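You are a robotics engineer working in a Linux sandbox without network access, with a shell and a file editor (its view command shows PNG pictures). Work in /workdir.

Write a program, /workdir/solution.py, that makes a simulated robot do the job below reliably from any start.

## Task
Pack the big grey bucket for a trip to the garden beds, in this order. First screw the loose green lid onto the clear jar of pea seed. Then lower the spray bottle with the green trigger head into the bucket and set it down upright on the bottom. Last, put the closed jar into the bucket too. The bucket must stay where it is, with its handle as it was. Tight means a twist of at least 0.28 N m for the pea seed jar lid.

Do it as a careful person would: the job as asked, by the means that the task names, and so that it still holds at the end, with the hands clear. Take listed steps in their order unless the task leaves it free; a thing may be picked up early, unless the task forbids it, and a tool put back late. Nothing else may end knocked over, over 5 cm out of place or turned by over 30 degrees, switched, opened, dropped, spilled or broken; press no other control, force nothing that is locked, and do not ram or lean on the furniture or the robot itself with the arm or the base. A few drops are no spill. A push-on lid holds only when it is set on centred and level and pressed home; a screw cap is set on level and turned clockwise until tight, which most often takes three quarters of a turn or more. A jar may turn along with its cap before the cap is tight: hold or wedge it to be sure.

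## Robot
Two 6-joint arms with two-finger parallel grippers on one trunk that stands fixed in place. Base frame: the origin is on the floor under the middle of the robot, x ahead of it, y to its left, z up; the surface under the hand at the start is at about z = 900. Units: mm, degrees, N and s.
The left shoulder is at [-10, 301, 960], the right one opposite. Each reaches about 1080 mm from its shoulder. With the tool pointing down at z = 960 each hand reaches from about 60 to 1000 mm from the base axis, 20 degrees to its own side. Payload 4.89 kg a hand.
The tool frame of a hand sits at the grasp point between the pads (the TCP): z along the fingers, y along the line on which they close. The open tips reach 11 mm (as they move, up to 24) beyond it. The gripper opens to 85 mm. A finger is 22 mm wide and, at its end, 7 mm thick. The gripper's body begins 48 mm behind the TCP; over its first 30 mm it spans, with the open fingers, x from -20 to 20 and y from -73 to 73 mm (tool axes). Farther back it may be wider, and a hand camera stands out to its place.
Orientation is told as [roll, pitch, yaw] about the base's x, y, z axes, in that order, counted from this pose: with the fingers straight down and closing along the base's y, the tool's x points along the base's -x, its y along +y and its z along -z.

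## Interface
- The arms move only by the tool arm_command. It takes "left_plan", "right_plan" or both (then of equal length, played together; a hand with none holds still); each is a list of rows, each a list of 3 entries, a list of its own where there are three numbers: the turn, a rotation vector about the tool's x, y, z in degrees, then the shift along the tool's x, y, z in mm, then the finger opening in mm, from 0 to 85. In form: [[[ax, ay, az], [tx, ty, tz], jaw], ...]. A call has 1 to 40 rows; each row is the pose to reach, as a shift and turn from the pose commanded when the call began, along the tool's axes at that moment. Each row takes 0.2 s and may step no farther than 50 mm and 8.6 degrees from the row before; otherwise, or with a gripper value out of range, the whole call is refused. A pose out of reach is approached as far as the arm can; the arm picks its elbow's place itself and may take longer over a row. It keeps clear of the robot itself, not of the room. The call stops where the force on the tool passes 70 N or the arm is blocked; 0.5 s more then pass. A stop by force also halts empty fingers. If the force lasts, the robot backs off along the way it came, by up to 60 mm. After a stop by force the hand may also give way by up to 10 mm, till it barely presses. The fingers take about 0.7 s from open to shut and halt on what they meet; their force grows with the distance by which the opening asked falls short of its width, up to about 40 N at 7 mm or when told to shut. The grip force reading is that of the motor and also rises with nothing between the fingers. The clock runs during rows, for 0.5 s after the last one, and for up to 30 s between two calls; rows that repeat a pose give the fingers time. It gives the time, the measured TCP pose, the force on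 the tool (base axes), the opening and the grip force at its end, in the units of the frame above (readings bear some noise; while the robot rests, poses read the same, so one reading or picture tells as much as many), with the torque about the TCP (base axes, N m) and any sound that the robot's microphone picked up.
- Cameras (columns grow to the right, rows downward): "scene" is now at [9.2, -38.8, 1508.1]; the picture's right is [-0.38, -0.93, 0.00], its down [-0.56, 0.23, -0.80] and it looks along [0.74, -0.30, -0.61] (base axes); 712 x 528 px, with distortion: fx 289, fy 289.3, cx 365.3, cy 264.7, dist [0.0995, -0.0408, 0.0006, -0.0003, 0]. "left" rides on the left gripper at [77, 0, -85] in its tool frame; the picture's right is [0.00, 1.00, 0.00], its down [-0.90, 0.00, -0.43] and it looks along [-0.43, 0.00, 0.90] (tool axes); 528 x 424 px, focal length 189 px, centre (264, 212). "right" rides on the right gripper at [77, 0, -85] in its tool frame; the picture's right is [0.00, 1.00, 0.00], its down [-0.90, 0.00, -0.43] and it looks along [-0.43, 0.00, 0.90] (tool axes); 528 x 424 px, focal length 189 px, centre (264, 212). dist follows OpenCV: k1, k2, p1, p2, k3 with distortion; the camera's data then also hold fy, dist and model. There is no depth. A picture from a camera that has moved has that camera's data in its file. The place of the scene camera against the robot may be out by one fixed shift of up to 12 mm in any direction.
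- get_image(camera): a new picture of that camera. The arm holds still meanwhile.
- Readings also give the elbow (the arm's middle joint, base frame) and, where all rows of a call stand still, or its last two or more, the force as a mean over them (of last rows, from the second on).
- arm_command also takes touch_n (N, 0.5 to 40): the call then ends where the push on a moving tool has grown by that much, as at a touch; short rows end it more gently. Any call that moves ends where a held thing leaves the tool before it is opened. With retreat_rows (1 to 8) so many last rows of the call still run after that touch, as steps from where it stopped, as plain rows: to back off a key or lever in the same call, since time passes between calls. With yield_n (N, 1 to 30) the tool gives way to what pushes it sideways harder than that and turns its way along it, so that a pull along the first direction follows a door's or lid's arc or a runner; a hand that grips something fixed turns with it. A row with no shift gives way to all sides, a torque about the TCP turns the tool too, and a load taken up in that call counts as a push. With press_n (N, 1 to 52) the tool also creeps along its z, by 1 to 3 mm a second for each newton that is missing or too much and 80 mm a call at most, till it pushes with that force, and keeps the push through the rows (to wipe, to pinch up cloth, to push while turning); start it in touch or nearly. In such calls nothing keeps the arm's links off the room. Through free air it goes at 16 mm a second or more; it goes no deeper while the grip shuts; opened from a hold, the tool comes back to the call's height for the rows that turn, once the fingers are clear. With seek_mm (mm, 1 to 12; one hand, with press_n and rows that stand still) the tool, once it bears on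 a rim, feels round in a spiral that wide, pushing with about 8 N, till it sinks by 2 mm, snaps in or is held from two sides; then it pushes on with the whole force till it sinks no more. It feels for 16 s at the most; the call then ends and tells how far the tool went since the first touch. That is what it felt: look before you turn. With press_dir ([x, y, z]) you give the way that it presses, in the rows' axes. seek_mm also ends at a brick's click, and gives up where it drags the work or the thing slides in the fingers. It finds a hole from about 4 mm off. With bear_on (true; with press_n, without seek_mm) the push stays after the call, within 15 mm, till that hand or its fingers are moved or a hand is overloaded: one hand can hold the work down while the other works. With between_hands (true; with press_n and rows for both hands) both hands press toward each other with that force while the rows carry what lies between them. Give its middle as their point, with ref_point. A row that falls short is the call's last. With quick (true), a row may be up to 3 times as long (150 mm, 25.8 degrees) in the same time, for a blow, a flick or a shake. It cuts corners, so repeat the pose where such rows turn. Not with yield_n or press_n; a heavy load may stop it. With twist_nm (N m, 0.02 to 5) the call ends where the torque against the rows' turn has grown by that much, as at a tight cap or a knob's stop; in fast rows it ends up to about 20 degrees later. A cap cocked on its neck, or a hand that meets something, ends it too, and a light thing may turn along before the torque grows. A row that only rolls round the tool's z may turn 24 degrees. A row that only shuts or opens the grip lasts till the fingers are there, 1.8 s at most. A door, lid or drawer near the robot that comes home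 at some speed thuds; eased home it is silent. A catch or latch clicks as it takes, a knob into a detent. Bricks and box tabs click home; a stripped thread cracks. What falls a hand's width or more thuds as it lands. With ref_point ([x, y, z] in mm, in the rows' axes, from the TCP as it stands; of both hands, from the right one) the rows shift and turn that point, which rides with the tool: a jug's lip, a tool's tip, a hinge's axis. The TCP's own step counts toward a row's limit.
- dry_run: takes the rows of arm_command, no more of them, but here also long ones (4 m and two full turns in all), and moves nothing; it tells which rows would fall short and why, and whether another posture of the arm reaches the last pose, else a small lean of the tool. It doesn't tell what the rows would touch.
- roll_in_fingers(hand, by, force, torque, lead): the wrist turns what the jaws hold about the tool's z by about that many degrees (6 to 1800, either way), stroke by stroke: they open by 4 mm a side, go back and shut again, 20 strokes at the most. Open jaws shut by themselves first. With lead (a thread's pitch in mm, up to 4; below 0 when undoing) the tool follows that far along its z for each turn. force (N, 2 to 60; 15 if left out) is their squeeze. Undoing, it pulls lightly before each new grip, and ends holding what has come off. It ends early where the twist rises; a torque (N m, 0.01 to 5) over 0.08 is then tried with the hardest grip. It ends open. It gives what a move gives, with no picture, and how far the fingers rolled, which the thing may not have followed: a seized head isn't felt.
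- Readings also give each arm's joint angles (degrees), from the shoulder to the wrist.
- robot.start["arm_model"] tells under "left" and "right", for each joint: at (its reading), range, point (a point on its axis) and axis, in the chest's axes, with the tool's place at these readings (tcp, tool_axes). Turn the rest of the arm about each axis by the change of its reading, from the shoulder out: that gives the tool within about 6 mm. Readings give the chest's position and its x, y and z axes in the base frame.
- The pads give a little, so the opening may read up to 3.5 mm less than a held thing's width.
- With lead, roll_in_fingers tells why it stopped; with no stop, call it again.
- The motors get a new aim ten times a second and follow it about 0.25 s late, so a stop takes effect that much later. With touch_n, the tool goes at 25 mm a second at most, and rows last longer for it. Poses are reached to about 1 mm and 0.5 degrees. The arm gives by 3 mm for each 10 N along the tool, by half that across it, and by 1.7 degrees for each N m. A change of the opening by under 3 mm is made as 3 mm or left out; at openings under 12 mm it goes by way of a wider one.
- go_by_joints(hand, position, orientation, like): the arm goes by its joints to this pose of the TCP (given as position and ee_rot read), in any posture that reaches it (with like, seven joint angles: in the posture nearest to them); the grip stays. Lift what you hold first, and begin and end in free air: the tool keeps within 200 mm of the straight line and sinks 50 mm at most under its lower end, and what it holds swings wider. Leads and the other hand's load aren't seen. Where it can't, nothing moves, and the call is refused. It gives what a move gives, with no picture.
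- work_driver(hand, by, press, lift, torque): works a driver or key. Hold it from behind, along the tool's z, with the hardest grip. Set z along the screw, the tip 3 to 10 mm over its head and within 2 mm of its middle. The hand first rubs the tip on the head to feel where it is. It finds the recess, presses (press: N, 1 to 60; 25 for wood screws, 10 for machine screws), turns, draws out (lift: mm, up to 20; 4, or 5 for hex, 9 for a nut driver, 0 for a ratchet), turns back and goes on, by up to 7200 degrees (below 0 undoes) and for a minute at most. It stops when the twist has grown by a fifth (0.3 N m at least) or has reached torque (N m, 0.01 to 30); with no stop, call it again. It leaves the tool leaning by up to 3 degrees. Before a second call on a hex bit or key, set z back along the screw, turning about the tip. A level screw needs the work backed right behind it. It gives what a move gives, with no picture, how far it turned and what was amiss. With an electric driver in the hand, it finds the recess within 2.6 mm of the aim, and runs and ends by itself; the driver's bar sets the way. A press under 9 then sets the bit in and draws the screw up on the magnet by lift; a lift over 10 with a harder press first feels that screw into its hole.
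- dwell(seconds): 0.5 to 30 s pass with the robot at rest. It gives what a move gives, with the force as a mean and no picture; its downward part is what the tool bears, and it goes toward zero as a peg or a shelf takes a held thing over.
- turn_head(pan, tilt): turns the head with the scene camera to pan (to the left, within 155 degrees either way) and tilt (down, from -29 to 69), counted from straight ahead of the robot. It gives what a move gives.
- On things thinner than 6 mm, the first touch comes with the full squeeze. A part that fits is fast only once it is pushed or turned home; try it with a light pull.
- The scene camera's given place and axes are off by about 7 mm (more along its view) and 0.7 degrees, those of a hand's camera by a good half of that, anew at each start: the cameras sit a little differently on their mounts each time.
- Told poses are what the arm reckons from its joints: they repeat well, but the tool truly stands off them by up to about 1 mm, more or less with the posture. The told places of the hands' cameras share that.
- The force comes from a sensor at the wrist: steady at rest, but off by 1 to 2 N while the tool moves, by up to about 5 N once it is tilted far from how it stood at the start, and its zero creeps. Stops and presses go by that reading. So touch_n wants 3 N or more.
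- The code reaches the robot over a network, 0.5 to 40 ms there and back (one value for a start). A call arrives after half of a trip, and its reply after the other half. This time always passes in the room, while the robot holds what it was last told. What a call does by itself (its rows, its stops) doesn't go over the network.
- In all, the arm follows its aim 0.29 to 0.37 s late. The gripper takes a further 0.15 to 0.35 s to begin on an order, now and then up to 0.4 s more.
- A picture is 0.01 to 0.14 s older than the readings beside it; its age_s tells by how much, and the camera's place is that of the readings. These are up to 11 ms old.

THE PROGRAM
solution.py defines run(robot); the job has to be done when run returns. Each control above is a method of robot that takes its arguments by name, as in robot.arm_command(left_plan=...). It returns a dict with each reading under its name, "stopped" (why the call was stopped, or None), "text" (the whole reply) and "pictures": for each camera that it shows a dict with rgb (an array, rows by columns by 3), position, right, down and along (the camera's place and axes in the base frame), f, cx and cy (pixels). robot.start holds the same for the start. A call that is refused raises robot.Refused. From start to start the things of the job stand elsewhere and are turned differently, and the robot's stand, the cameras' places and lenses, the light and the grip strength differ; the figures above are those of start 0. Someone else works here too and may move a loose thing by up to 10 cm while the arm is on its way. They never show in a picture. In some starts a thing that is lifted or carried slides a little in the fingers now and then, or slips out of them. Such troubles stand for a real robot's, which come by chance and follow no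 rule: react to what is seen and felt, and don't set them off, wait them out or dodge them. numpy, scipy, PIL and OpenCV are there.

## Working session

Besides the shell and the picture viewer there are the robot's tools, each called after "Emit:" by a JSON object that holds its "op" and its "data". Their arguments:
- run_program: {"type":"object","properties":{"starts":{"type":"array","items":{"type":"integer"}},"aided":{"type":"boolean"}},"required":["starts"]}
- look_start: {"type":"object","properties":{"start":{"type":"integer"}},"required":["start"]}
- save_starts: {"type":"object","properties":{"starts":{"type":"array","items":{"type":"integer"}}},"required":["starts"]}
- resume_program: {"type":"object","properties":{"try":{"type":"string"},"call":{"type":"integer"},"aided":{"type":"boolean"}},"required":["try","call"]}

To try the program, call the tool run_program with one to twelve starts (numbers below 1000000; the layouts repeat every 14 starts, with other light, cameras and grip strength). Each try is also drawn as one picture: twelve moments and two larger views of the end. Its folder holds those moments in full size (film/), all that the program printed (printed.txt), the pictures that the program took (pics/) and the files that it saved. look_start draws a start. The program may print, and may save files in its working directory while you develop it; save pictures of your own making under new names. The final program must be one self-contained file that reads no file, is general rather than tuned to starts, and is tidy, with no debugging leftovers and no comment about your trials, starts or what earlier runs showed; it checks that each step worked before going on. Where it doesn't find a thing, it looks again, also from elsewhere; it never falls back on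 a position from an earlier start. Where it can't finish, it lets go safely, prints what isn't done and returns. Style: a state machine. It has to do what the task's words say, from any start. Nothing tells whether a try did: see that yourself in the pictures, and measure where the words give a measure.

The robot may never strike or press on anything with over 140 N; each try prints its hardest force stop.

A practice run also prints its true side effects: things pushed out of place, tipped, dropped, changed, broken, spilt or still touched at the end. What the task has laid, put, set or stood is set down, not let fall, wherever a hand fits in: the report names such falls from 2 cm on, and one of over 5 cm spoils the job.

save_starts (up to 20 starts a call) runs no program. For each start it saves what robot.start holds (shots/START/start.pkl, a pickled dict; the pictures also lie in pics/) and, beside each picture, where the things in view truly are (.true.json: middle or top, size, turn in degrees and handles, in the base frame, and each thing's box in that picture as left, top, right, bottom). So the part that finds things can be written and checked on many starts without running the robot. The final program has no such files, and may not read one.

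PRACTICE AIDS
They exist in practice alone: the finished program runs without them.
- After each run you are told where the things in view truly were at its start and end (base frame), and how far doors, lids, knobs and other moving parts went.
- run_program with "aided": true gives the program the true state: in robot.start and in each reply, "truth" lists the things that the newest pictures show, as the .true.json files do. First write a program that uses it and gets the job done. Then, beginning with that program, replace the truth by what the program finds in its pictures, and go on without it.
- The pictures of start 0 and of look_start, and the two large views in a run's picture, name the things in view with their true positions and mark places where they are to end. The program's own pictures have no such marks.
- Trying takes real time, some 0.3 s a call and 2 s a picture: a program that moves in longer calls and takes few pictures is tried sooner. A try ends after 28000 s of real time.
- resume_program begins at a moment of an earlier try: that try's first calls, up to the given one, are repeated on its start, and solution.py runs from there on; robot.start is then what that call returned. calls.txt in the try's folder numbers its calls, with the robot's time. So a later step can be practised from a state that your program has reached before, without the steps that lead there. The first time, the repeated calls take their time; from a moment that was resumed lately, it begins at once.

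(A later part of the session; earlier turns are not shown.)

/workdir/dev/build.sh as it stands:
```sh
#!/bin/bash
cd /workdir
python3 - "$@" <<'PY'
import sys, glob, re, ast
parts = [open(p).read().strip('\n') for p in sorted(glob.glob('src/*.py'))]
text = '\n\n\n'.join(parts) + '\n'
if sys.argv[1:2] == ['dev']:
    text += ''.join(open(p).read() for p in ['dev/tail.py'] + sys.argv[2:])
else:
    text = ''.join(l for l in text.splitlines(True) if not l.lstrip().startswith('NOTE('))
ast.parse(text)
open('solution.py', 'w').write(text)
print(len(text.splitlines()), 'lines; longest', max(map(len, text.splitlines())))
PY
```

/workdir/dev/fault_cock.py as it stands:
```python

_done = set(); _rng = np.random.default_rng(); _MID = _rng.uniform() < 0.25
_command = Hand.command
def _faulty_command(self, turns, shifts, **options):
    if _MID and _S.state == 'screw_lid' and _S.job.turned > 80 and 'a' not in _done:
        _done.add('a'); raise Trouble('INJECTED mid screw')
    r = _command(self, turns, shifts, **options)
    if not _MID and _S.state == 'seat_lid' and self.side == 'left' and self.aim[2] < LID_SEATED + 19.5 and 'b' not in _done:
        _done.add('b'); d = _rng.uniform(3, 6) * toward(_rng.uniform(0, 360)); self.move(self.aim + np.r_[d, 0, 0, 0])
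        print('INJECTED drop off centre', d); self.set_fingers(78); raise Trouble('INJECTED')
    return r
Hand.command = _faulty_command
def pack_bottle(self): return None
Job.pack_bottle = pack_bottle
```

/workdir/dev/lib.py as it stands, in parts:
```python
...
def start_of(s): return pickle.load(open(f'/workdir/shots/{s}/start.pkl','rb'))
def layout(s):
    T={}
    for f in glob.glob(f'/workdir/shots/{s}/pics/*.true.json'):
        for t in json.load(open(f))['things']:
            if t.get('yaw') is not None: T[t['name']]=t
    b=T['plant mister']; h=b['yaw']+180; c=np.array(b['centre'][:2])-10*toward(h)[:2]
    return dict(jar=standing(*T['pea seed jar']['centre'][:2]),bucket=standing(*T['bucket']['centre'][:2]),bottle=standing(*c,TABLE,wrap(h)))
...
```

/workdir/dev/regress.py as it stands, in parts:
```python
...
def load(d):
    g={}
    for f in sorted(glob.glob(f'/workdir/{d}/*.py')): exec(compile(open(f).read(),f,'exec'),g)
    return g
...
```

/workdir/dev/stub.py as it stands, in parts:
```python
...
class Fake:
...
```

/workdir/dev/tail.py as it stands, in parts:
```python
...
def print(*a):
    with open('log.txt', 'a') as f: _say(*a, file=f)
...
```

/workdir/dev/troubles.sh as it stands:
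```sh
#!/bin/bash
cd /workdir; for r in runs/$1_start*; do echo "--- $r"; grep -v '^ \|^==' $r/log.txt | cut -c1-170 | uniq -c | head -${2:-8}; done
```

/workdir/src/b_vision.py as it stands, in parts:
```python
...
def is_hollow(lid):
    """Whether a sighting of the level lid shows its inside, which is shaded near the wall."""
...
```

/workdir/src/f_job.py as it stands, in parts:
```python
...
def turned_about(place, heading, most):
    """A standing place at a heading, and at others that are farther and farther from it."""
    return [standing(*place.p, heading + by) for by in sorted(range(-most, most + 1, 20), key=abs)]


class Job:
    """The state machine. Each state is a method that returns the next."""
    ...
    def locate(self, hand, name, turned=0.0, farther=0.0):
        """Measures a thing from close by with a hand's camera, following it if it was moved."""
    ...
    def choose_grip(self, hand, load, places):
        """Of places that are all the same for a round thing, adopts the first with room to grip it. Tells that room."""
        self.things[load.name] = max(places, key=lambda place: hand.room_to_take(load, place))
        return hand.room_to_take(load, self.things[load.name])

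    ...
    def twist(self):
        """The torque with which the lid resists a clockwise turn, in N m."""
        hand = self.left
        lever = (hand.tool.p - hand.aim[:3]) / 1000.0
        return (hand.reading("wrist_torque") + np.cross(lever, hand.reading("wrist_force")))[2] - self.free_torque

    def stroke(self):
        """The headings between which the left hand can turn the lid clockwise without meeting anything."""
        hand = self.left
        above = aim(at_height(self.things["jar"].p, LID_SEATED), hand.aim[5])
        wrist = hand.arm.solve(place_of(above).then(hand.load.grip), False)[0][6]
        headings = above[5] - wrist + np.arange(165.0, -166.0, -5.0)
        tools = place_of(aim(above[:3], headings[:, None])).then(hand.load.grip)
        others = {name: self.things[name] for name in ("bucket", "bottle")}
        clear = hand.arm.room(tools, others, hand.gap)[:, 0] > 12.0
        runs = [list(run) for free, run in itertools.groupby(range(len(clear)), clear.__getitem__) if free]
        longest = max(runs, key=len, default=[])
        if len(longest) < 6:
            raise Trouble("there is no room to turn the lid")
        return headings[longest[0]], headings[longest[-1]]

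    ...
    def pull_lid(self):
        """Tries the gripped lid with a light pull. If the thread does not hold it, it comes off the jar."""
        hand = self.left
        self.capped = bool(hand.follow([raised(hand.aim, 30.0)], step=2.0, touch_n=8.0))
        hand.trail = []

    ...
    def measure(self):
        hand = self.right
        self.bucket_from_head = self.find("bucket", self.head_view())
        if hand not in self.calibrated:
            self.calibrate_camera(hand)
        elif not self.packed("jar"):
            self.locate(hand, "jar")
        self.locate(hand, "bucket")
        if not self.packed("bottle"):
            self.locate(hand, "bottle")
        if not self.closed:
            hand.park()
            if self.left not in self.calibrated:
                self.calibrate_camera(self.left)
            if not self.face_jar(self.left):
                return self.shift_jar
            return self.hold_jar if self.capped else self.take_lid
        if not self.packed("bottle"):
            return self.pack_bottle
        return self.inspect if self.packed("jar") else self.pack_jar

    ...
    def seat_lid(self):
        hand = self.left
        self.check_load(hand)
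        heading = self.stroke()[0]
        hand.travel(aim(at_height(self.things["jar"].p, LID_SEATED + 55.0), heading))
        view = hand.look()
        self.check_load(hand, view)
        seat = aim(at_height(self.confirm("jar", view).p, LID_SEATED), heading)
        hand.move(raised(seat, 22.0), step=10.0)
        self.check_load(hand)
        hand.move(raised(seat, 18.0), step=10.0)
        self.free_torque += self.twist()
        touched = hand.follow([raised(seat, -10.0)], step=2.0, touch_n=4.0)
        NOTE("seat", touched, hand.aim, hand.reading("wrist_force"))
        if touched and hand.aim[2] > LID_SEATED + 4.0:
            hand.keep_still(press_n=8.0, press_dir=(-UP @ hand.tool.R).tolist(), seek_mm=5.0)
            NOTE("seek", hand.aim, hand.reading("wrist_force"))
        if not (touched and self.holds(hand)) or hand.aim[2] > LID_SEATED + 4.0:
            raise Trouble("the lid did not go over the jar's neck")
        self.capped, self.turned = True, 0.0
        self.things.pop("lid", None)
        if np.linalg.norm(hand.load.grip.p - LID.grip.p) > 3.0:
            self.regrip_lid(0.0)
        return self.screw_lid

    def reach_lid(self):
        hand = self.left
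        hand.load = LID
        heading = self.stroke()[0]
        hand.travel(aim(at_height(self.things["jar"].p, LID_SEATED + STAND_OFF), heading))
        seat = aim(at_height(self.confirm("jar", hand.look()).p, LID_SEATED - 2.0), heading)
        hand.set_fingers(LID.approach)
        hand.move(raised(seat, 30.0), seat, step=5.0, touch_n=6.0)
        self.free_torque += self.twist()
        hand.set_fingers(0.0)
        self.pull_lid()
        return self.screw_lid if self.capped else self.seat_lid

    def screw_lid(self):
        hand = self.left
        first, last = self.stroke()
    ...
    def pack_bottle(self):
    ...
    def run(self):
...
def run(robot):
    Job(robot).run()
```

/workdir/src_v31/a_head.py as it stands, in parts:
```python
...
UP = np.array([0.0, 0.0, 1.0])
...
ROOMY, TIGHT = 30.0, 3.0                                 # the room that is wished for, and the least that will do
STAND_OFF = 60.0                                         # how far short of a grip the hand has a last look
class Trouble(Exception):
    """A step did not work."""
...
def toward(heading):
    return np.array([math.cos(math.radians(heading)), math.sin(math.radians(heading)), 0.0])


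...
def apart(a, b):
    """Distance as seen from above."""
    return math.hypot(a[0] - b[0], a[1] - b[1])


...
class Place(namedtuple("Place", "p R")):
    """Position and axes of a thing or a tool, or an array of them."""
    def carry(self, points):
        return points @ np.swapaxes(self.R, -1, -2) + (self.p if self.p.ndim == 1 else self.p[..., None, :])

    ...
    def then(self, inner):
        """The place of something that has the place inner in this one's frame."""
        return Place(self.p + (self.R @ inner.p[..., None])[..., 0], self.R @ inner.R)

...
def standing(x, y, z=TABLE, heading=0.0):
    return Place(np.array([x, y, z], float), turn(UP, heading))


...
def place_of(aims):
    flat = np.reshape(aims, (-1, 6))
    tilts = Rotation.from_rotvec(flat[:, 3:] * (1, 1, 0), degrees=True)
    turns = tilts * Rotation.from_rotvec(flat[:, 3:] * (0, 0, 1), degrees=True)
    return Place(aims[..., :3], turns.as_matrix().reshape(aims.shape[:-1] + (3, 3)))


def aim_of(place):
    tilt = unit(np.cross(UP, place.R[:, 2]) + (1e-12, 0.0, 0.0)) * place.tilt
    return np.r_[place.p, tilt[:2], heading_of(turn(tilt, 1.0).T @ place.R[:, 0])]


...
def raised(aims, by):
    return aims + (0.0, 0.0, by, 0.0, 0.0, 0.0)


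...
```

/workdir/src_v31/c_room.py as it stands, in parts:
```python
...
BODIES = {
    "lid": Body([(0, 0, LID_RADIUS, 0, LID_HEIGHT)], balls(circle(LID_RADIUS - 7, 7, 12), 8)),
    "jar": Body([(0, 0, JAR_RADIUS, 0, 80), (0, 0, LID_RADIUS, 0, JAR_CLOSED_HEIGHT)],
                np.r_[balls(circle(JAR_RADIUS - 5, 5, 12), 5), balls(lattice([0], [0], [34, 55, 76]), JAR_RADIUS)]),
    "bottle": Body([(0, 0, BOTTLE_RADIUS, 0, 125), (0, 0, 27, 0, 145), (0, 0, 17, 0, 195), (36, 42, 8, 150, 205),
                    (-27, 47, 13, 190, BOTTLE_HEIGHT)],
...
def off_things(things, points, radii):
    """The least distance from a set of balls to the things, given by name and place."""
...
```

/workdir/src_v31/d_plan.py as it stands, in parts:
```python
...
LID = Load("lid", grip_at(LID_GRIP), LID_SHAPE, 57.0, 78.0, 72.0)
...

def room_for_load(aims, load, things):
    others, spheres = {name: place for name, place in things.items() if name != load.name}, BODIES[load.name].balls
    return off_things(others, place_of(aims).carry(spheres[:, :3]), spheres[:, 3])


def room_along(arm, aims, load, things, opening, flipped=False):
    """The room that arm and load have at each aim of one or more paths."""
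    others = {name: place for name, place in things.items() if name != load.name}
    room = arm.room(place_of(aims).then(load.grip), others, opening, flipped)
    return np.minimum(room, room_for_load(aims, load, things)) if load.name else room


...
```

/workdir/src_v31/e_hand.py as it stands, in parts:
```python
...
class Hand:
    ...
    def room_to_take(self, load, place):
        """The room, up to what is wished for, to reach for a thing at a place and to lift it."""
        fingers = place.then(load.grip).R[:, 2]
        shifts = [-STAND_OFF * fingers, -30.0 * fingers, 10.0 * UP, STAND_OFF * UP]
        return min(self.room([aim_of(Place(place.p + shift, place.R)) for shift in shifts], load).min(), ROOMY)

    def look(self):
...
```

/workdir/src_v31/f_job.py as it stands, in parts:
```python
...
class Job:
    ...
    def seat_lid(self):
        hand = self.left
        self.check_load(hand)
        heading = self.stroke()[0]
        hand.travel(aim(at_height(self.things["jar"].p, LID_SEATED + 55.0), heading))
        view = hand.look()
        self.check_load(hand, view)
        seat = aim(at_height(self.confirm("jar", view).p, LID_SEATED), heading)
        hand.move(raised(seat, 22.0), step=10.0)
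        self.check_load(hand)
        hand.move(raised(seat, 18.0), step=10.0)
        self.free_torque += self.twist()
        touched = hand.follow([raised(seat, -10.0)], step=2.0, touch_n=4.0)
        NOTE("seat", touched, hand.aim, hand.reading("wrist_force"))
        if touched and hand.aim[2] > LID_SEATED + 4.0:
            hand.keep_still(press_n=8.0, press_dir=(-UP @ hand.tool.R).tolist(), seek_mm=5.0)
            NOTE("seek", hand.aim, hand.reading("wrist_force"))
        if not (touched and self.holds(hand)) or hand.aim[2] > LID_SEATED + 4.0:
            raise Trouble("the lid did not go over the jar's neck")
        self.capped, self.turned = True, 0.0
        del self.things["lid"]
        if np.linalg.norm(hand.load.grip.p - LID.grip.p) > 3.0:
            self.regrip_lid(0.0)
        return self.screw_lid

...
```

```bash
cd /workdir; dev/troubles.sh 037 14; for r in runs/037_*; do grep "^==" $r/log.txt | awk '{printf "%s ", $2}' | cut -c1-330; echo; grep twist $r/log.txt | tail -1; grep "lid NOT" $r/log.txt | head -1; done; for s in 196 197; do grep -n "== reach_lid" -A16 runs/037_start$s/log.txt | cut -c1-210; done
```

```text
--- runs/037_start181
      1 INJECTED drop off centre [ 1.1 -5.3  0. ]
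      1 seat_lid: INJECTED
     11 shift_jar: the jar cannot be taken as it is
      1 Not done: screwing the lid on, packing the bottle, packing the jar, the last check
--- runs/037_start185
      1 screw_lid: INJECTED mid screw
--- runs/037_start190
      1 INJECTED drop off centre [3.1 1.3 0. ]
      1 seat_lid: INJECTED
      1 survey: not to be seen: jar, lid
      1 survey: not to be seen: jar
      1 survey: not to be seen: jar, lid
      1 survey: not to be seen: jar
      1 survey: not to be seen: jar, lid
      1 survey: not to be seen: jar
      1 survey: not to be seen: jar, lid
      1 screw_lid: the lid's thread did not take
--- runs/037_start191
      1 INJECTED drop off centre [-1.6  3.3  0. ]
      1 seat_lid: INJECTED
      1 survey: not to be seen: jar, lid
--- runs/037_start192
      1 screw_lid: INJECTED mid screw
--- runs/037_start193
      1 seat_lid: the left arm was stopped: stopped in row 8 (left hand): the held thing left the tool; the commanded pose is now the measured one
      1 screw_lid: INJECTED mid screw
--- runs/037_start194
      1 INJECTED drop off centre [-2.5 -3.1  0. ]
      1 seat_lid: INJECTED
      1 survey: not to be seen: jar, lid
--- runs/037_start195
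      1 INJECTED drop off centre [-1.7  2.9  0. ]
      1 seat_lid: INJECTED
      1 survey: not to be seen: jar, lid
      1 hold_jar: the jar is not where it was
--- runs/037_start196
      1 INJECTED drop off centre [-0.2  3.3  0. ]
      1 seat_lid: INJECTED
      1 survey: not to be seen: jar, lid
      1 seat_lid: the left arm was stopped: it fell short of its path
     10 recover: the left arm has no clear way to go
      1 give_up: the left arm has no clear way to go
      1 Not done: screwing the lid on, packing the bottle, packing the jar, the last check
--- runs/037_start197
      1 INJECTED drop off centre [0.3 4.  0. ]
      1 seat_lid: INJECTED
      1 survey: not to be seen: jar, lid
      1 hold_jar: the jar is not in front of the hand
      2 hold_jar: the jar is not where it was
      1 seat_lid: the left arm was stopped: it fell short of its path
      7 recover: the left arm has no clear way to go
      1 give_up: the left arm has no clear way to go
      1 give_up: the right arm was stopped: it fell short of its path
      1 Not done: screwing the lid on, packing the bottle, packing the jar, the last check
survey measure take_lid hold_jar seat_lid recover survey measure shift_jar recover survey measure shift_jar recover survey measure shift_jar recover survey measure shift_jar recover survey measure shift_jar recover survey measure shift_jar recover survey measure shift_jar recover survey measure shift_jar recover survey measure s

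survey measure take_lid hold_jar seat_lid screw_lid recover survey measure hold_jar reach_lid screw_lid leave_jar measure pack_bottle 

   twist 265.40 0.44 991.60 True -0.40
survey measure take_lid hold_jar seat_lid recover survey recover survey recover survey recover survey recover survey recover survey recover survey recover survey measure hold_jar reach_lid screw_lid recover survey measure hold_jar reach_lid screw_lid leave_jar measure pack_bottle 

   twist 885.38 0.39 990.60 True 0.34
   [19] lid NOT FOUND true [392. -58. 986.  32.  19.]
survey measure take_lid hold_jar seat_lid recover survey recover survey measure hold_jar reach_lid seat_lid screw_lid leave_jar measure pack_bottle 

   twist 259.10 0.39 991.66 True -0.85
   [19] lid NOT FOUND true [ 520. -114.  988.   36.   19.]
survey measure take_lid hold_jar seat_lid screw_lid recover survey measure hold_jar reach_lid screw_lid leave_jar measure pack_bottle 

   twist 262.20 0.40 991.80 True -0.78
survey measure take_lid hold_jar seat_lid recover survey measure take_lid hold_jar seat_lid screw_lid recover survey measure hold_jar reach_lid screw_lid leave_jar measure pack_bottle 

   twist 259.60 0.41 991.10 True -0.17
survey measure take_lid hold_jar seat_lid recover survey recover survey measure hold_jar reach_lid seat_lid screw_lid leave_jar measure pack_bottle 

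   twist 262.60 0.44 991.52 True -1.09
   [19] lid NOT FOUND true [551. -90. 994.  39.   0.]
survey measure take_lid hold_jar seat_lid recover survey recover survey measure hold_jar recover survey measure hold_jar reach_lid seat_lid screw_lid leave_jar measure pack_bottle 

   twist 261.30 0.45 993.10 True -0.06
   [19] lid NOT FOUND true [480.  19. 988.  45.  20.]
survey measure take_lid hold_jar seat_lid recover survey recover survey measure hold_jar reach_lid seat_lid recover recover recover recover recover recover recover recover recover recover recover 

   [19] lid NOT FOUND true [420.  -2. 984.  36.  23.]
survey measure take_lid hold_jar seat_lid recover survey recover survey measure hold_jar recover survey measure hold_jar recover survey measure hold_jar recover survey measure hold_jar reach_lid seat_lid recover recover recover recover recover recover recover recover 

   [19] lid NOT FOUND true [412. -36. 984.  35.  21.]
67:== reach_lid #110 t=224.8
68-   [34] jar [421.8  -6.9 -49.6] sup 0.60 err [0.8 1.1 0. ]
69-== seat_lid #117 t=245.2
70-   [35] in hand lid gap 58.8 F 36.5 [ 0.   0.1 -0.1] believed [ 422.2   -6.8 1022.5    0.2    0.1  128.9] seen [420.4  -8.3 974.4 -11.7  -9.4 128.9] sup 0.57 true [ 419.   -3. 1015.   40.   23.]
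71-   [36] in hand lid gap 58.8 F 36.4 [-0.8  0.6  0.2] believed [ 421.4   -6.4 1049.4   -0.    -0.2  127.1] seen [418.9  -6.7 972.3  -9.5  -7.3 127.1] sup 0.77 true [ 431.  -14. 1096.   42.   16.]
72-   [36] jar [421.1  -9.2 -49.6] sup 1.00 err [ 0.1 -1.2  0. ]
73-   [37] in hand lid gap 58.8 F 36.9 [-1.1  0.4  0.9] believed [ 421.4  -10.2 1016.    -0.2   -0.   126.9] seen [415.   -1.9 966.9 -10.2  -7.5 127. ] sup 0.93 true [ 450.  -40. 1130.   45.   19.]
74-   #123 arm_command ['left hand out of reach, approached as far as the arm can: row 6 (row 6: joint 3 at its end (1 is at ']
75-seat_lid: the left arm was stopped: it fell short of its path
76-== recover #123 t=252.0
77-recover: the left arm has no clear way to go
78-== recover #124 t=255.6
79-recover: the left arm has no clear way to go
80-== recover #124 t=255.6
81-recover: the left arm has no clear way to go
82-== recover #124 t=255.6
83-recover: the left arm has no clear way to go
106:== reach_lid #167 t=343.2
107-   [52] jar [413.6 -35.8 -52.5] sup 0.54 err [1.6 4.2 0. ]
108-== seat_lid #174 t=363.5
109-   [53] in hand lid gap 58.9 F 26.8 [-0.6 -0.1 -0.7] believed [ 414.   -36.3 1022.7    0.    -0.2  125.9] seen [412.2 -38.2 974.6 -12.4  -9.2 125.9] sup 0.57 true [ 411.  -32. 1014.   37.   22.]
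110-   [54] in hand lid gap 58.9 F 26.6 [-0.3  0.1 -0.4] believed [ 413.5  -35.2 1049.2    0.2   -0.1  123.7] seen [410.2 -35.4 973.   -7.9  -5.5 123.7] sup 0.80 true [ 421.  -43. 1095.   38.   10.]
111-   [54] jar [412.3 -38.3 -52.5] sup 1.00 err [0.3 1.7 0. ]
112-   [55] in hand lid gap 58.9 F 26.5 [ 0.1 -0.2 -0.2] believed [ 412.7  -38.8 1016.8   -0.1    0.   124. ] seen [408.  -33.1 969.3  -9.3  -6.2 124.1] sup 0.83 true [ 437.  -64. 1134.   40.   11.]
113-   #180 arm_command ['left hand out of reach, approached as far as the arm can: row 5 (row 5: joint 3 at its end (1 is at ']
114-seat_lid: the left arm was stopped: it fell short of its path
115-== recover #180 t=370.0
116-recover: the left arm has no clear way to go
117-== recover #181 t=373.5
118-recover: the left arm has no clear way to go
119-== recover #181 t=373.5
120-recover: the left arm has no clear way to go
121-== recover #181 t=373.5
122-recover: the left arm has no clear way to go
```

```bash
cd /workdir; grep -n "INJECTED" -A30 runs/037_start181/log.txt | cut -c1-170 | head -36; python - <<'EOF'
import re,glob,numpy as np
from collections import defaultdict
D=defaultdict(list)
for f in sorted(glob.glob('/workdir/runs/02[2-9]_*/log.txt')+glob.glob('/workdir/runs/03[0-3]_*/log.txt')):
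    for l in open(f):
        m=re.search(r'in hand (\w+) gap ([\d.]+).*believed \[(.*?)\] seen \[(.*?)\] sup ([-\d.]+)',l)
        if m:
            b,s=(np.array(m[i].split(),float) for i in (3,4)); D[m[1]].append((np.linalg.norm(b[:3]-s[:3]),np.linalg.norm(b[3:5]-s[3:5]),float(m[5]),float(m[2])))
for k,v in D.items():
    v=np.array(v); print(k,len(v),'slides',np.round(np.sort(v[:,0])[-25:],1),'tilts',np.round(np.sort(v[:,1])[-8:],1),'lost',(v[:,2]<0).sum(),'gap',v[:,3].min(),v[:,3].max())
EOF
```

```text
31:INJECTED drop off centre [ 1.1 -5.3  0. ]
32:seat_lid: INJECTED
33-== recover #55 t=115.3
34-== survey #66 t=145.7
35-   [19] bottle [ 617.1 -430.2   50.2] sup 1.00 err [ 19.4 -26.4  -0.8]
36-   [19] jar [504.2   4.    0. ] sup 0.98 err [ 20.2 -11.    0. ]
37-   [19] lid [472.  -36.6  27. ] LYING sup 0.89 err [ 12.  -13.6   0. ]
38-== measure #68 t=146.7
39-   [20] bucket [800.  33.   0.] sup 0.86 err [ 22. -12.   0.]
40-   [21] jar [483.6  15.1   0. ] sup 1.00 err [-0.4  0.1  0. ]
41-   [22] bucket [774.4  42.    0. ] sup 0.82 err [-3.6 -3.   0. ]
42-   [23] bottle [ 601.  -397.9 -129.5] sup 0.83 err [  3.3   5.9 179.5]
43-== shift_jar #77 t=163.1
44-   [24] jar [483.4  14.8 -43.7] sup 1.00 err [-0.6 -0.2  0. ]
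45-shift_jar: the jar cannot be taken as it is
46-== recover #79 t=167.3
47-== survey #83 t=176.4
48-   [25] bottle [ 617.2 -430.2   50.1] sup 1.00 err [ 19.5 -26.5  -0.9]
49-   [25] jar [504.3   4.    0. ] sup 1.00 err [ 20.3 -11.    0. ]
50-   [25] lid [472.  -36.6  27.2] LYING sup 0.89 err [ 12.  -13.6   0. ]
51-== measure #85 t=177.4
52-   [26] bucket [799.5  32.7   0. ] sup 0.87 err [ 21.5 -12.3   0. ]
53-   [27] jar [483.5  15.    0. ] sup 1.00 err [-0.5 -0.   0. ]
54-   [28] bucket [774.9  42.2   0. ] sup 0.85 err [-3.1 -2.8  0. ]
55-   [29] bottle [ 596.8 -404.3   51.2] sup 0.89 err [-0.9 -0.6  0.2]
56-== shift_jar #94 t=193.6
57-   [30] jar [483.6  14.9 -63.7] sup 1.00 err [-0.4 -0.1  0. ]
58-shift_jar: the jar cannot be taken as it is
59-== recover #96 t=197.8
60-== survey #100 t=206.9
61-   [31] bottle [ 617.2 -430.3   50.1] sup 1.00 err [ 19.5 -26.5  -0.9]
62-   [31] jar [504.3   4.2   0. ] sup 0.98 err [ 20.3 -10.8   0. ]
lid 574 slides [3.  3.1 3.1 3.1 3.1 3.1 3.2 3.3 3.4 3.5 3.5 3.5 3.5 3.6 3.6 4.  4.9 5.
 5.2 5.3 5.9 7.1 8.5 8.5 9.7] tilts [3.1 3.2 3.5 3.6 3.9 5.1 5.2 7.2] lost 0 gap 56.3 57.8
bottle 517 slides [ 6.3  6.8  6.9  7.   8.1  9.3 10.3 10.5 10.7 10.8 10.9 11.1 11.2 11.3
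 11.4 15.6 15.8 16.3 17.3 18.3 20.6 21.6 23.  23.7 26.5] tilts [0. 0. 0. 0. 0. 0. 0. 0.] lost 2 gap 23.4 24.5
jar 371 slides [ 2.5  2.5  2.6  2.6  2.6  2.7  2.7  2.7  2.7  2.7  2.8  2.9  2.9  3.1
  3.3  3.4  3.7  3.9  4.7  5.   5.6  6.1  6.4 14.5 16.5] tilts [0. 0. 0. 0. 0. 0. 0. 0.] lost 0 gap 56.3 57.8
```

```bash
cd /workdir; python - <<'EOF'
def edit(p,*pairs):
    s=open(p).read()
    for a,b in pairs:
        assert s.count(a)==1,(s.count(a),a); s=s.replace(a,b)
    open(p,'w').write(s)
edit('/workdir/src/f_job.py',
('''        self.things.pop("lid", None)
''','''        del self.things["lid"]
'''),
('''        self.pull_lid()
        return self.screw_lid if self.capped else self.seat_lid
''','''        self.pull_lid()
        if not self.capped:
            raise Trouble("the lid lay loose on the jar")
        return self.screw_lid
'''),
('''        hand = self.left
        lid = self.locate(hand, "lid")
        if lid.place.tilt < 45.0 and is_hollow(lid):
            return self.turn_lid_over
        if lid.place.tilt > 45.0 or self.choose_grip(hand, LID, turned_about(lid.place, 0.0, 80)) < 10.0:
            return self.shift_lid
''','''        hand = self.left
        sighting = self.locate(hand, "lid")
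        lid, jar = sighting.place, self.things["jar"]
        if lid.tilt < 45.0 and is_hollow(sighting):
            return self.turn_lid_over
        hands_meet = apart(lid.p, jar.p) < 110.0 or lid.p[1] < jar.p[1]
        if hands_meet or lid.tilt > 45.0 or self.choose_grip(hand, LID, turned_about(lid, 0.0, 80)) < 10.0:
            return self.shift_lid
'''))
edit('/workdir/src/e_hand.py',
('''        """The room, up to what is wished for, to reach for a thing at a place and to lift it."""
        fingers = place.then(load.grip).R[:, 2]
        shifts = [-STAND_OFF * fingers, -30.0 * fingers, 10.0 * UP, STAND_OFF * UP]
        return min(self.room([aim_of(Place(place.p + shift, place.R)) for shift in shifts], load).min(), ROOMY)
''','''        """The room, up to what is wished for, to reach for a thing and to lift it from under the bucket's rim."""
        tool = place.then(load.grip)
        shifts = np.array([-STAND_OFF * tool.R[:, 2], -30.0 * tool.R[:, 2], 10.0 * UP, STAND_OFF * UP])
        tools = Place(tool.p + shifts, np.array([tool.R] * len(shifts)))
        for_arm = self.arm.room(tools, other_than(self.things, load.name), max(self.gap, self.opening), self.flipped)
        for_load = room_for_load(raised(aim_of(place), STAND_OFF), load, {"bucket": self.things["bucket"]})
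        return min(for_arm.min(), for_load, ROOMY)
'''))
edit('/workdir/src/d_plan.py',
('''def room_for_load(aims, load, things):
    others, spheres = {name: place for name, place in things.items() if name != load.name}, BODIES[load.name].balls
    return off_things(others, place_of(aims).carry(spheres[:, :3]), spheres[:, 3])
''','''def other_than(things, *names):
    return {name: place for name, place in things.items() if name not in names}


def room_for_load(aims, load, things):
    spheres = BODIES[load.name].balls
    return off_things(other_than(things, load.name), place_of(aims).carry(spheres[:, :3]), spheres[:, 3])
'''),
('''    others = {name: place for name, place in things.items() if name != load.name}
    room = arm.room(place_of(aims).then(load.grip), others, opening, flipped)
''','''    room = arm.room(place_of(aims).then(load.grip), other_than(things, load.name), opening, flipped)
'''))
edit('/workdir/src/f_job.py',
('''        others = {name: self.things[name] for name in ("bucket", "bottle")}
        clear = hand.arm.room(tools, others, hand.gap)[:, 0] > 12.0
''','''        clear = hand.arm.room(tools, other_than(self.things, "jar", "lid"), hand.gap)[:, 0] > 12.0
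'''),
('''        hand = self.right
        others = {name: self.things[name] for name in ("bucket", "bottle")}
''','''        hand, others = self.right, other_than(self.things, "jar", "lid")
'''))
EOF
python - <<'EOF'
import re,glob,numpy as np
seen={}
for f in sorted(glob.glob('/workdir/runs/02[2-8]_*/log.txt')):
    t=open(f).read(); s=int(re.search(r'start(\d+)',f)[1])%14
    j=re.findall(r'\] jar \[(.*?)\]',t.split('== take_lid')[0]); l=re.search(r'\] lid \[(.*?)\]',t.split('== take_lid')[1]) if '== take_lid' in t else None
    if l: 
        j=np.array(j[-1].split(),float); l=np.array(l[1].split(),float); seen[s]=(j[:2],l[:2],round(np.hypot(*(j-l)[:2])))
for k in sorted(seen): print(k,seen[k])
EOF
timeout 500 dev/both.sh 0 1 2>&1 | tail -40 | cut -c1-200
```

```text
0 (array([422.6, -11.4]), array([599.2, 179.1]), 260)
1 (array([410.8, -41.5]), array([599.6, 179.8]), 291)
2 (array([639.2,  16.9]), array([649.4, 230.8]), 214)
3 (array([ 527.5, -158.3]), array([600.8, 180.2]), 346)
4 (array([399. , -36.8]), array([599.9, 229. ]), 333)
5 (array([553.4, 124. ]), array([599. , 229.8]), 115)
6 (array([490.1,  54.6]), array([600.2, 280.7]), 251)
7 (array([536.5, -64. ]), array([650.6, 279.9]), 362)
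8 (array([384. , -60.2]), array([600.3, 178.4]), 322)
9 (array([ 527.8, -113.6]), array([550.9, 231.8]), 346)
10 (array([448.9, -10.2]), array([550.8, 279.5]), 307)
11 (array([431.1, -72.1]), array([550.1, 231.6]), 326)
12 (array([547.4, -92.2]), array([599.5, 179.1]), 276)
13 (array([480.7,  16.9]), array([549.8, 280.8]), 273)
0 0  calls 134 cpu 11 [[11.0], ['right', 9.6]] 
2 0  calls 137 cpu 11 [[13.7], ['right', 14.0]] 
4 0  calls 139 cpu 11 [[12.9], ['right', 14.9]] 
6 0  calls 136 cpu 11 [[13.5], ['right', 14.7]] 
8 0  calls 136 cpu 12 [[13.6], ['right', 14.0]] 
10 0  calls 138 cpu 13 [[13.7], ['right', 14.2]] 
12 0  calls 142 cpu 12 [[13.9], ['right', 14.8]] 
1 0  calls 136 cpu 12 [[11.4], ['left', 14.6]] 
3 0  calls 152 cpu 11 [[14.0], ['right', 14.7]] 
5 0  calls 146 cpu 12 [[13.9], ['right', 14.2]] 
7 0  calls 144 cpu 13 [[12.1], ['right', 14.5]] 
9 0  calls 146 cpu 12 [[13.6], ['right', 14.2]] 
11 0  calls 144 cpu 14 [[13.8], ['right', 14.9]] 
13 0  calls 136 cpu 11 [[13.8], ['right', 14.1]] 
```

```bash
cd /workdir; cat dev/stub.py; cat dev/stub_fallen.py
```

```text
"""Kinematic stand-in for the robot with perfect sight: checks the planning only."""
exec(open('/workdir/dev/lib.py').read())
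import traceback
LIDS=dict(enumerate([(600,180),(600,180),(650,230),(600,180),(600,230),(600,230),(600,280),(650,280),(600,180),(550,230),(550,280),(550,230),(600,180),(550,280)]))
class Refused(Exception): pass
class Fake:
    Refused=Refused
    def __init__(s,start,T):
        s.start=start; s.T=T; s.n=0; s.t=0; s.job=None; s.worst={}
        s.arm={h:Arm(start,h) for h in ('left','right')}; s.flip=dict(left=False,right=False); s.gap=dict(left=85.,right=85.)
        s.tool={h:Place(np.array(start[h+'_position']),Rotation.from_euler('xyz',start[h+'_ee_rot'],degrees=True).as_matrix()@FINGERS_DOWN) for h in s.arm}
        s.held=dict(left=None,right=None); s.twist=0; s.turned=0
    def rep(s,stopped=None):
        r=dict(stopped=stopped,text='',pictures=s.start['pictures']); s.n+=1
        for h,t in s.tool.items():
            r[h+'_position']=t.p.tolist(); r[h+'_ee_rot']=Rotation.from_matrix(t.R@FINGERS_DOWN).as_euler('xyz',degrees=True).tolist()
            r[h+'_finger_gap']=s.gap[h]; r[h+'_joint angles']=s.arm[h].solve(t,s.flip[h])[0].tolist()
            r[h+'_wrist_torque']=[0,0,s.twist*(-1 if h=='right' else 1)]; r[h+'_wrist_force']=[0,0,0]
        return r
    def get_image(s,camera): return s.rep()
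    def turn_head(s,**k): return s.rep()
    def go_by_joints(s,hand,position,orientation,like):
        s.tool[hand]=Place(np.array(position),Rotation.from_euler('xyz',orientation,degrees=True).as_matrix()@FINGERS_DOWN); s.flip[hand]=like[5]<0; return s.rep()
    def arm_command(s,left_plan=None,right_plan=None,**k):
        h='left' if left_plan else 'right'; rows=left_plan or right_plan; t0=s.tool[h]; assert len(rows)<=40
        pa=0; pw=np.zeros(3); pd=np.zeros(3); q0=s.arm[h].solve(t0,s.flip[h])[0]
        for w,d,g in rows:
            assert np.linalg.norm(np.subtract(d,pd))<=50 and np.linalg.norm(np.subtract(w,pw))<=8.6,(w,pw,d,pd); pw,pd=w,d; s.t+=0.2
            t=t0.then(Place(np.array(d),turn(w,1.0))); q,spare,_=s.arm[h].solve(t,s.flip[h])
            if spare<0 or abs(q[6])>175 or abs(q[6]-q0[6])>90: return s.rep()
            q0=q; s.tool[h]=t
            if s.held[h]:
                name,grip=s.held[h]; s.T[name]=t.then(grip.inverse())
                if 'ref_point' in k:
                    da=np.linalg.norm(w)-pa; pa=np.linalg.norm(w); s.turned+=da; s.tool[h]=Place(t.p-UP*0.011*da,t.R); t0=Place(t0.p-UP*0.011*da,t0.R)
                    s.twist=max(0,s.turned-250)*0.019; s.T['lid']=standing(*s.T['jar'].p[:2],991.6)
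                    if s.twist>k.get('twist_nm',9): return s.rep('the torque grew')
                elif 'touch_n' in k:
                    floor=994.5 if name=='lid' and apart(s.T['lid'].p,s.T['jar'].p)<30 else 904 if apart(s.T[name].p,s.T['bucket'].p)<100 else 934 if s.T[name].tilt>45 else 900
                    if s.T[name].p[2]<floor+0.5: return s.rep('touch')
            if g>0: s.gap[h]=g; s.held[h]=None
            elif s.gap[h] not in (57.,24.,67.6,67.):
                name=min([n for n in s.T if n!='bucket'],key=lambda n:apart(s.T[n].p,t.p)+(0 if n!='lid' else 5 if h=='right' or s.twist else -5))
                if s.flip[h]: s.gap[h]=67.6
                else: s.gap[h]=24. if name=='bottle' else 67. if name=='jar' and s.T[name].local(t.p)[2]<85 else 57.; s.held[h]=(name,s.T[name].inverse().then(t))
                if name=='jar' and not s.flip[h]: s.T.pop('lid',None)
        return s.rep()
def NOTE(tag,*a):
    if tag=='state': F.state=a[0]
    if tag=='plan': F.plans.append([round(float(x),1) if isinstance(x,float) else x for x in a if not isinstance(x,np.ndarray)])
    if VERBOSE and tag not in('in hand','twist'): print('  ',tag,*[x for x in a if not isinstance(x,Job)])
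def _find(self,name,view,*a,**k):
    P=F.T[name]
    if P.tilt>45: return Sighting(place_of(aim(at_height(P.p,934),heading_of(P.R[:,2]),-90.)),1.0,view,None)
    return Sighting(standing(*P.p,P.heading if name=='bottle' else self.things[name].heading if name in self.things else 0),1.0,view,None)
Job.find=_find
View.__init__=lambda s,p,c: None
View.adjust=lambda s,e,p,f,k: p
View.fit=lambda s,sh,g,*a: Sighting(g,1.0,s,None)
Camera.__init__=lambda s,p: None
def is_hollow(l): return False
def calibrate(c,S): return S[-1].place
def find_in_hand(view,tool,grip,*a): return Sighting(grip,1.0,view,None)
View.without=lambda s,*a: s
def trial(s,jitter=0,seed=0,verbose=False):
    global F,VERBOSE; VERBOSE=verbose
    T=layout(s); T['lid']=standing(*LIDS.get(s%14,(600,180))); rng=np.random.default_rng(seed*100+s); what=''
    if jitter:
        R=dict(jar=34,lid=29,bottle=57,bucket=150)
        while True:
            n=rng.choice(['jar','bottle','lid','jar','bottle','bucket'][:5+(jitter>1)]); d=rng.uniform(50,100)*toward(rng.uniform(0,360)); p=T[n].p+d
            if p[0]>385 and all(apart(p,T[m].p)>R[n]+R[m]+25 for m in T if m!=n): break
        T[n]=standing(*p,T[n].heading+rng.uniform(-40,40)); what=f'{n} {p[:2]}'
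    F=Fake(start_of(s),T); F.plans=[]; job=Job(F); t=time.time()
    global print
    F.said=[]; _p=print; print=lambda *a,**k: (F.said.append(' '.join(map(str,a))), verbose and _p(*a))
    try: job.run(); res=' | '.join(F.said[:4])[:300] if not verbose and len(F.said)>1 else ''
    except Exception: res=F.state+' '+' '.join(l.strip() for l in traceback.format_exc().split('\n')[-14:] if l.startswith(('    self','    hand','Trouble','Ass','    sight')))[-260:] if not verbose else traceback.format_exc()
    print=_p
    print(s,seed,what,'calls',F.n,'cpu',round(time.time()-t),F.plans,res,flush=True)
if __name__=='__main__':
    if len(sys.argv)>4: trial(*map(int,sys.argv[1:4]),True)
    else:
        for seed in range(int(sys.argv[3])):
            for s in range(int(sys.argv[1]),14,2): trial(s,int(sys.argv[2]),seed)
exec(open('/workdir/dev/stub.py').read().split("if __name__")[0])
PACKED={}; MOST_VISITS=5
def trial(s,seed,verbose=False):
    global F,VERBOSE,print; VERBOSE=verbose
    T=layout(s); rng=np.random.default_rng(seed*100+s)
    if s not in PACKED:
        arm=Arm(start_of(s),'right'); pl=max((plan_head_grip(arm,T,side,cam) for side in(0,180) for cam in(0,180)),key=lambda p:p.room); PACKED[s]=place_of(pl.path[-1])
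    T['bottle']=PACKED[s]
    while True:
        mid=at_height(T['jar'].p+rng.uniform(50,130)*toward(rng.uniform(0,360)),934); h=rng.uniform(-180,180)
        if mid[0]>380 and all(apart(mid+k*toward(h),T['bucket'].p)>140 for k in(-52,0,55)): break
    T['jar']=on_side(mid,52,h) if seed%3 else standing(*(T['bucket'].p+rng.uniform(150,210)*toward(rng.uniform(130,240)))[:2]); mid=T['jar'].carry(52*UP); what=f"{mid[:2]} h {h:.0f} dist {apart(mid,T['bucket'].p):.0f} rel {wrap(h-heading_of(T['bucket'].p-mid)):.0f}"
    F=Fake(start_of(s),T); F.plans=[]; job=Job(F); job.capped=job.closed=True; job.calibrated={job.left,job.right}; t=time.time()
    F.said=[]; _p=print; print=lambda *a,**k: (F.said.append(' '.join(map(str,a))), verbose and _p(*a))
    n=[0]; sj=job.shift_jar
    def shift_jar():
        n[0]+=1
        if verbose: _p("   jar at",aim_of(F.T["jar"]),[[round(job.choose_grip(h,GLASS,[job.things["jar"]]),1)] for h in (job.right,job.left)])
        return sj()
    job.shift_jar=shift_jar
    job.run(); print=_p
    print(s,seed,what,'stands',n[0],'calls',F.n,'cpu',round(time.time()-t),' | '.join(F.said[:2]+F.said[-1:])[:250] if len(F.said)>1 or not F.said[0].startswith('Done') else 'ok',flush=True)
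if len(sys.argv)>3: trial(int(sys.argv[1]),int(sys.argv[2]),True)
else:
    for seed in range(int(sys.argv[2])):
        for s in range(int(sys.argv[1]),14,2): trial(s,seed)
```

```bash
cd /workdir; cat > dev/stub_lid.py <<'EOF'
exec(open('/workdir/dev/stub.py').read().split("if __name__")[0])
MOST_VISITS=4
def trial(s,seed,verbose=False):
    global F,VERBOSE,print; VERBOSE=verbose
    T=layout(s); rng=np.random.default_rng(seed*100+s); R=dict(jar=63,bottle=66,bucket=131)
    n=['jar','jar','bucket'][seed%3]
    while True:
        a=rng.uniform(-30,210); d=R[n]+rng.uniform(0,50); p=T[n].p+d*toward(a)
        if p[0]>385 and all(apart(p,T[m].p)>=R[m] for m in R): break
    T['lid']=standing(*p[:2]); what=f'near {n} d {d:.0f} a {a:.0f}'
    F=Fake(start_of(s),T); F.plans=[]; job=Job(F); t=time.time(); job.pack_bottle=lambda: print('Done')
    job.pack_bottle.__name__='pack_bottle'
    F.said=[]; _p=print; print=lambda *a,**k: (F.said.append(' '.join(map(str,a))), verbose and _p(*a))
    job.run(); print=_p
    print(s,seed,what,'calls',F.n,'lid home',job.homes.get('lid') and job.homes['lid'].p[:2],' | '.join(F.said[:1]+F.said[-1:])[:150] if len(F.said)>1 else 'ok',flush=True)
if len(sys.argv)>3: trial(int(sys.argv[1]),int(sys.argv[2]),True)
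else:
    for seed in range(int(sys.argv[2])):
        for s in range(int(sys.argv[1]),14,2): trial(s,seed)
EOF
(OMP_NUM_THREADS=1 timeout 550 python dev/stub_lid.py 0 3 > /tmp/o0 2>&1 & OMP_NUM_THREADS=1 timeout 550 python dev/stub_lid.py 1 3 > /tmp/o1 2>&1; wait); cat /tmp/o0 /tmp/o1
```

```text
0 0 near jar d 64 a -20 calls 92 lid home None shift_lid: there is no room to take the lid | Not done: screwing the lid on, packing the bottle, packing the jar, the last check
Traceback (most recent call last):
  File "/workdir/dev/stub_lid.py", line 19, in <module>
    for s in range(int(sys.argv[1]),14,2): trial(s,seed)
                                           ~~~~~^^^^^^^^
  File "/workdir/dev/stub_lid.py", line 14, in trial
    job.run(); print=_p
    ~~~~~~~^^
  File "/workdir/src/f_job.py", line 540, in run
    NOTE("state", state.__name__, self)
                  ^^^^^^^^^^^^^^
AttributeError: 'tuple' object has no attribute '__name__'. Did you mean: '__ne__'?
Traceback (most recent call last):
  File "/workdir/dev/stub_lid.py", line 19, in <module>
    for s in range(int(sys.argv[1]),14,2): trial(s,seed)
                                           ~~~~~^^^^^^^^
  File "/workdir/dev/stub_lid.py", line 14, in trial
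    job.run(); print=_p
    ~~~~~~~^^
  File "/workdir/src/f_job.py", line 540, in run
    NOTE("state", state.__name__, self)
                  ^^^^^^^^^^^^^^
AttributeError: 'tuple' object has no attribute '__name__'. Did you mean: '__ne__'?
```

```bash
cd /workdir; sed -i "s/job.pack_bottle=lambda: print('Done')/job.pack_bottle=lambda: print('Done') and None/" dev/stub_lid.py; (OMP_NUM_THREADS=1 timeout 550 python dev/stub_lid.py 0 3 > /tmp/o0 2>&1 & OMP_NUM_THREADS=1 timeout 550 python dev/stub_lid.py 1 3 > /tmp/o1 2>&1; wait); cat /tmp/o0 /tmp/o1 | cut -c1-150
```

```text
0 0 near jar d 64 a -20 calls 92 lid home None shift_lid: there is no room to take the lid | Not done: screwing the lid on, packing the bottle, packin
2 0 near jar d 78 a 33 calls 100 lid home [570. 300.] ok
4 0 near jar d 102 a 73 calls 97 lid home [570. 300.] ok
6 0 near jar d 80 a 99 calls 95 lid home [570. 300.] ok
8 0 near jar d 112 a 48 calls 78 lid home [462.5  23.1] ok
10 0 near jar d 70 a 93 calls 94 lid home [570. 300.] ok
12 0 near jar d 110 a 30 calls 101 lid home [570. 300.] ok
0 1 near jar d 65 a 39 calls 99 lid home [570. 300.] ok
2 1 near jar d 92 a 8 calls 98 lid home [570. 300.] ok
4 1 near jar d 69 a 22 calls 101 lid home [570. 300.] ok
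6 1 near jar d 65 a 206 calls 96 lid home [570. 380.] ok
8 1 near jar d 81 a -2 calls 99 lid home [570. 300.] ok
10 1 near jar d 107 a 28 calls 95 lid home [570. 300.] ok
12 1 near jar d 105 a -2 calls 88 lid home None shift_lid: there is no room to take the lid | Not done: screwing the lid on, packing the bottle, packi
0 2 near bucket d 164 a 125 calls 94 lid home [570. 300.] ok
2 2 near bucket d 153 a 53 calls 77 lid home None take_lid: the left arm has no clear way to go | Not done: screwing the lid on, packing the bottle, p
4 2 near bucket d 172 a 99 calls 97 lid home [570. 300.] ok
6 2 near bucket d 150 a 177 calls 85 lid home None shift_lid: there is no room to take the lid | Not done: screwing the lid on, packing the bottle, pa
8 2 near bucket d 165 a 199 calls 95 lid home [570. 300.] ok
10 2 near bucket d 165 a 143 calls 96 lid home [570. 300.] ok
12 2 near bucket d 146 a 107 calls 101 lid home [570. 300.] ok
1 0 near jar d 111 a 93 calls 77 lid home [407.5  67.4] ok
3 0 near jar d 75 a -9 calls 92 lid home None shift_lid: there is no room to take the lid | Not done: screwing the lid on, packing the bottle, packing
5 0 near jar d 103 a 163 calls 101 lid home [570. 300.] ok
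7 0 near jar d 108 a 120 calls 100 lid home [570. 300.] ok
9 0 near jar d 77 a 179 calls 105 lid home [570. 300.] ok
11 0 near jar d 88 a 1 calls 86 lid home None shift_lid: there is no room to take the lid | Not done: screwing the lid on, packing the bottle, packing
13 0 near jar d 76 a 165 calls 98 lid home [570. 380.] ok
1 1 near jar d 109 a 41 calls 96 lid home [570. 300.] ok
3 1 near jar d 74 a 45 calls 98 lid home None shift_lid: there is no room to take the lid | Not done: screwing the lid on, packing the bottle, packing
5 1 near jar d 113 a 123 calls 83 lid home [495.4 221.2] ok
7 1 near jar d 87 a 126 calls 100 lid home [570. 300.] ok
9 1 near jar d 105 a 100 calls 102 lid home [570. 300.] ok
11 1 near jar d 71 a 7 calls 94 lid home None shift_lid: there is no room to take the lid | Not done: screwing the lid on, packing the bottle, packing
13 1 near jar d 71 a -13 calls 94 lid home None shift_lid: there is no room to take the lid | Not done: screwing the lid on, packing the bottle, packi
1 2 near bucket d 158 a 208 calls 96 lid home [570. 300.] ok
3 2 near bucket d 148 a 157 calls 109 lid home [570. 300.] ok
5 2 near bucket d 142 a 188 calls 105 lid home [570. 300.] ok
7 2 near bucket d 156 a 36 calls 95 lid home None shift_lid: there is no room to take the lid | Not done: screwing the lid on, packing the bottle, pac
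9 2 near bucket d 160 a 38 calls 96 lid home None shift_lid: there is no room to take the lid | Not done: screwing the lid on, packing the bottle, pac
11 2 near bucket d 150 a 77 calls 107 lid home [570. 300.] ok
13 2 near bucket d 166 a 126 calls 93 lid home [570. 300.] ok
```

```bash
cd /workdir; sed -i '/pack_bottle/d; s/_rng.uniform() < 0.25/_rng.uniform() < 0.1/; s/uniform(3, 6)/uniform(3, 7)/' dev/fault_cock.py; dev/build.sh dev dev/fault_cock.py
```

```text
1622 lines; longest 298
```

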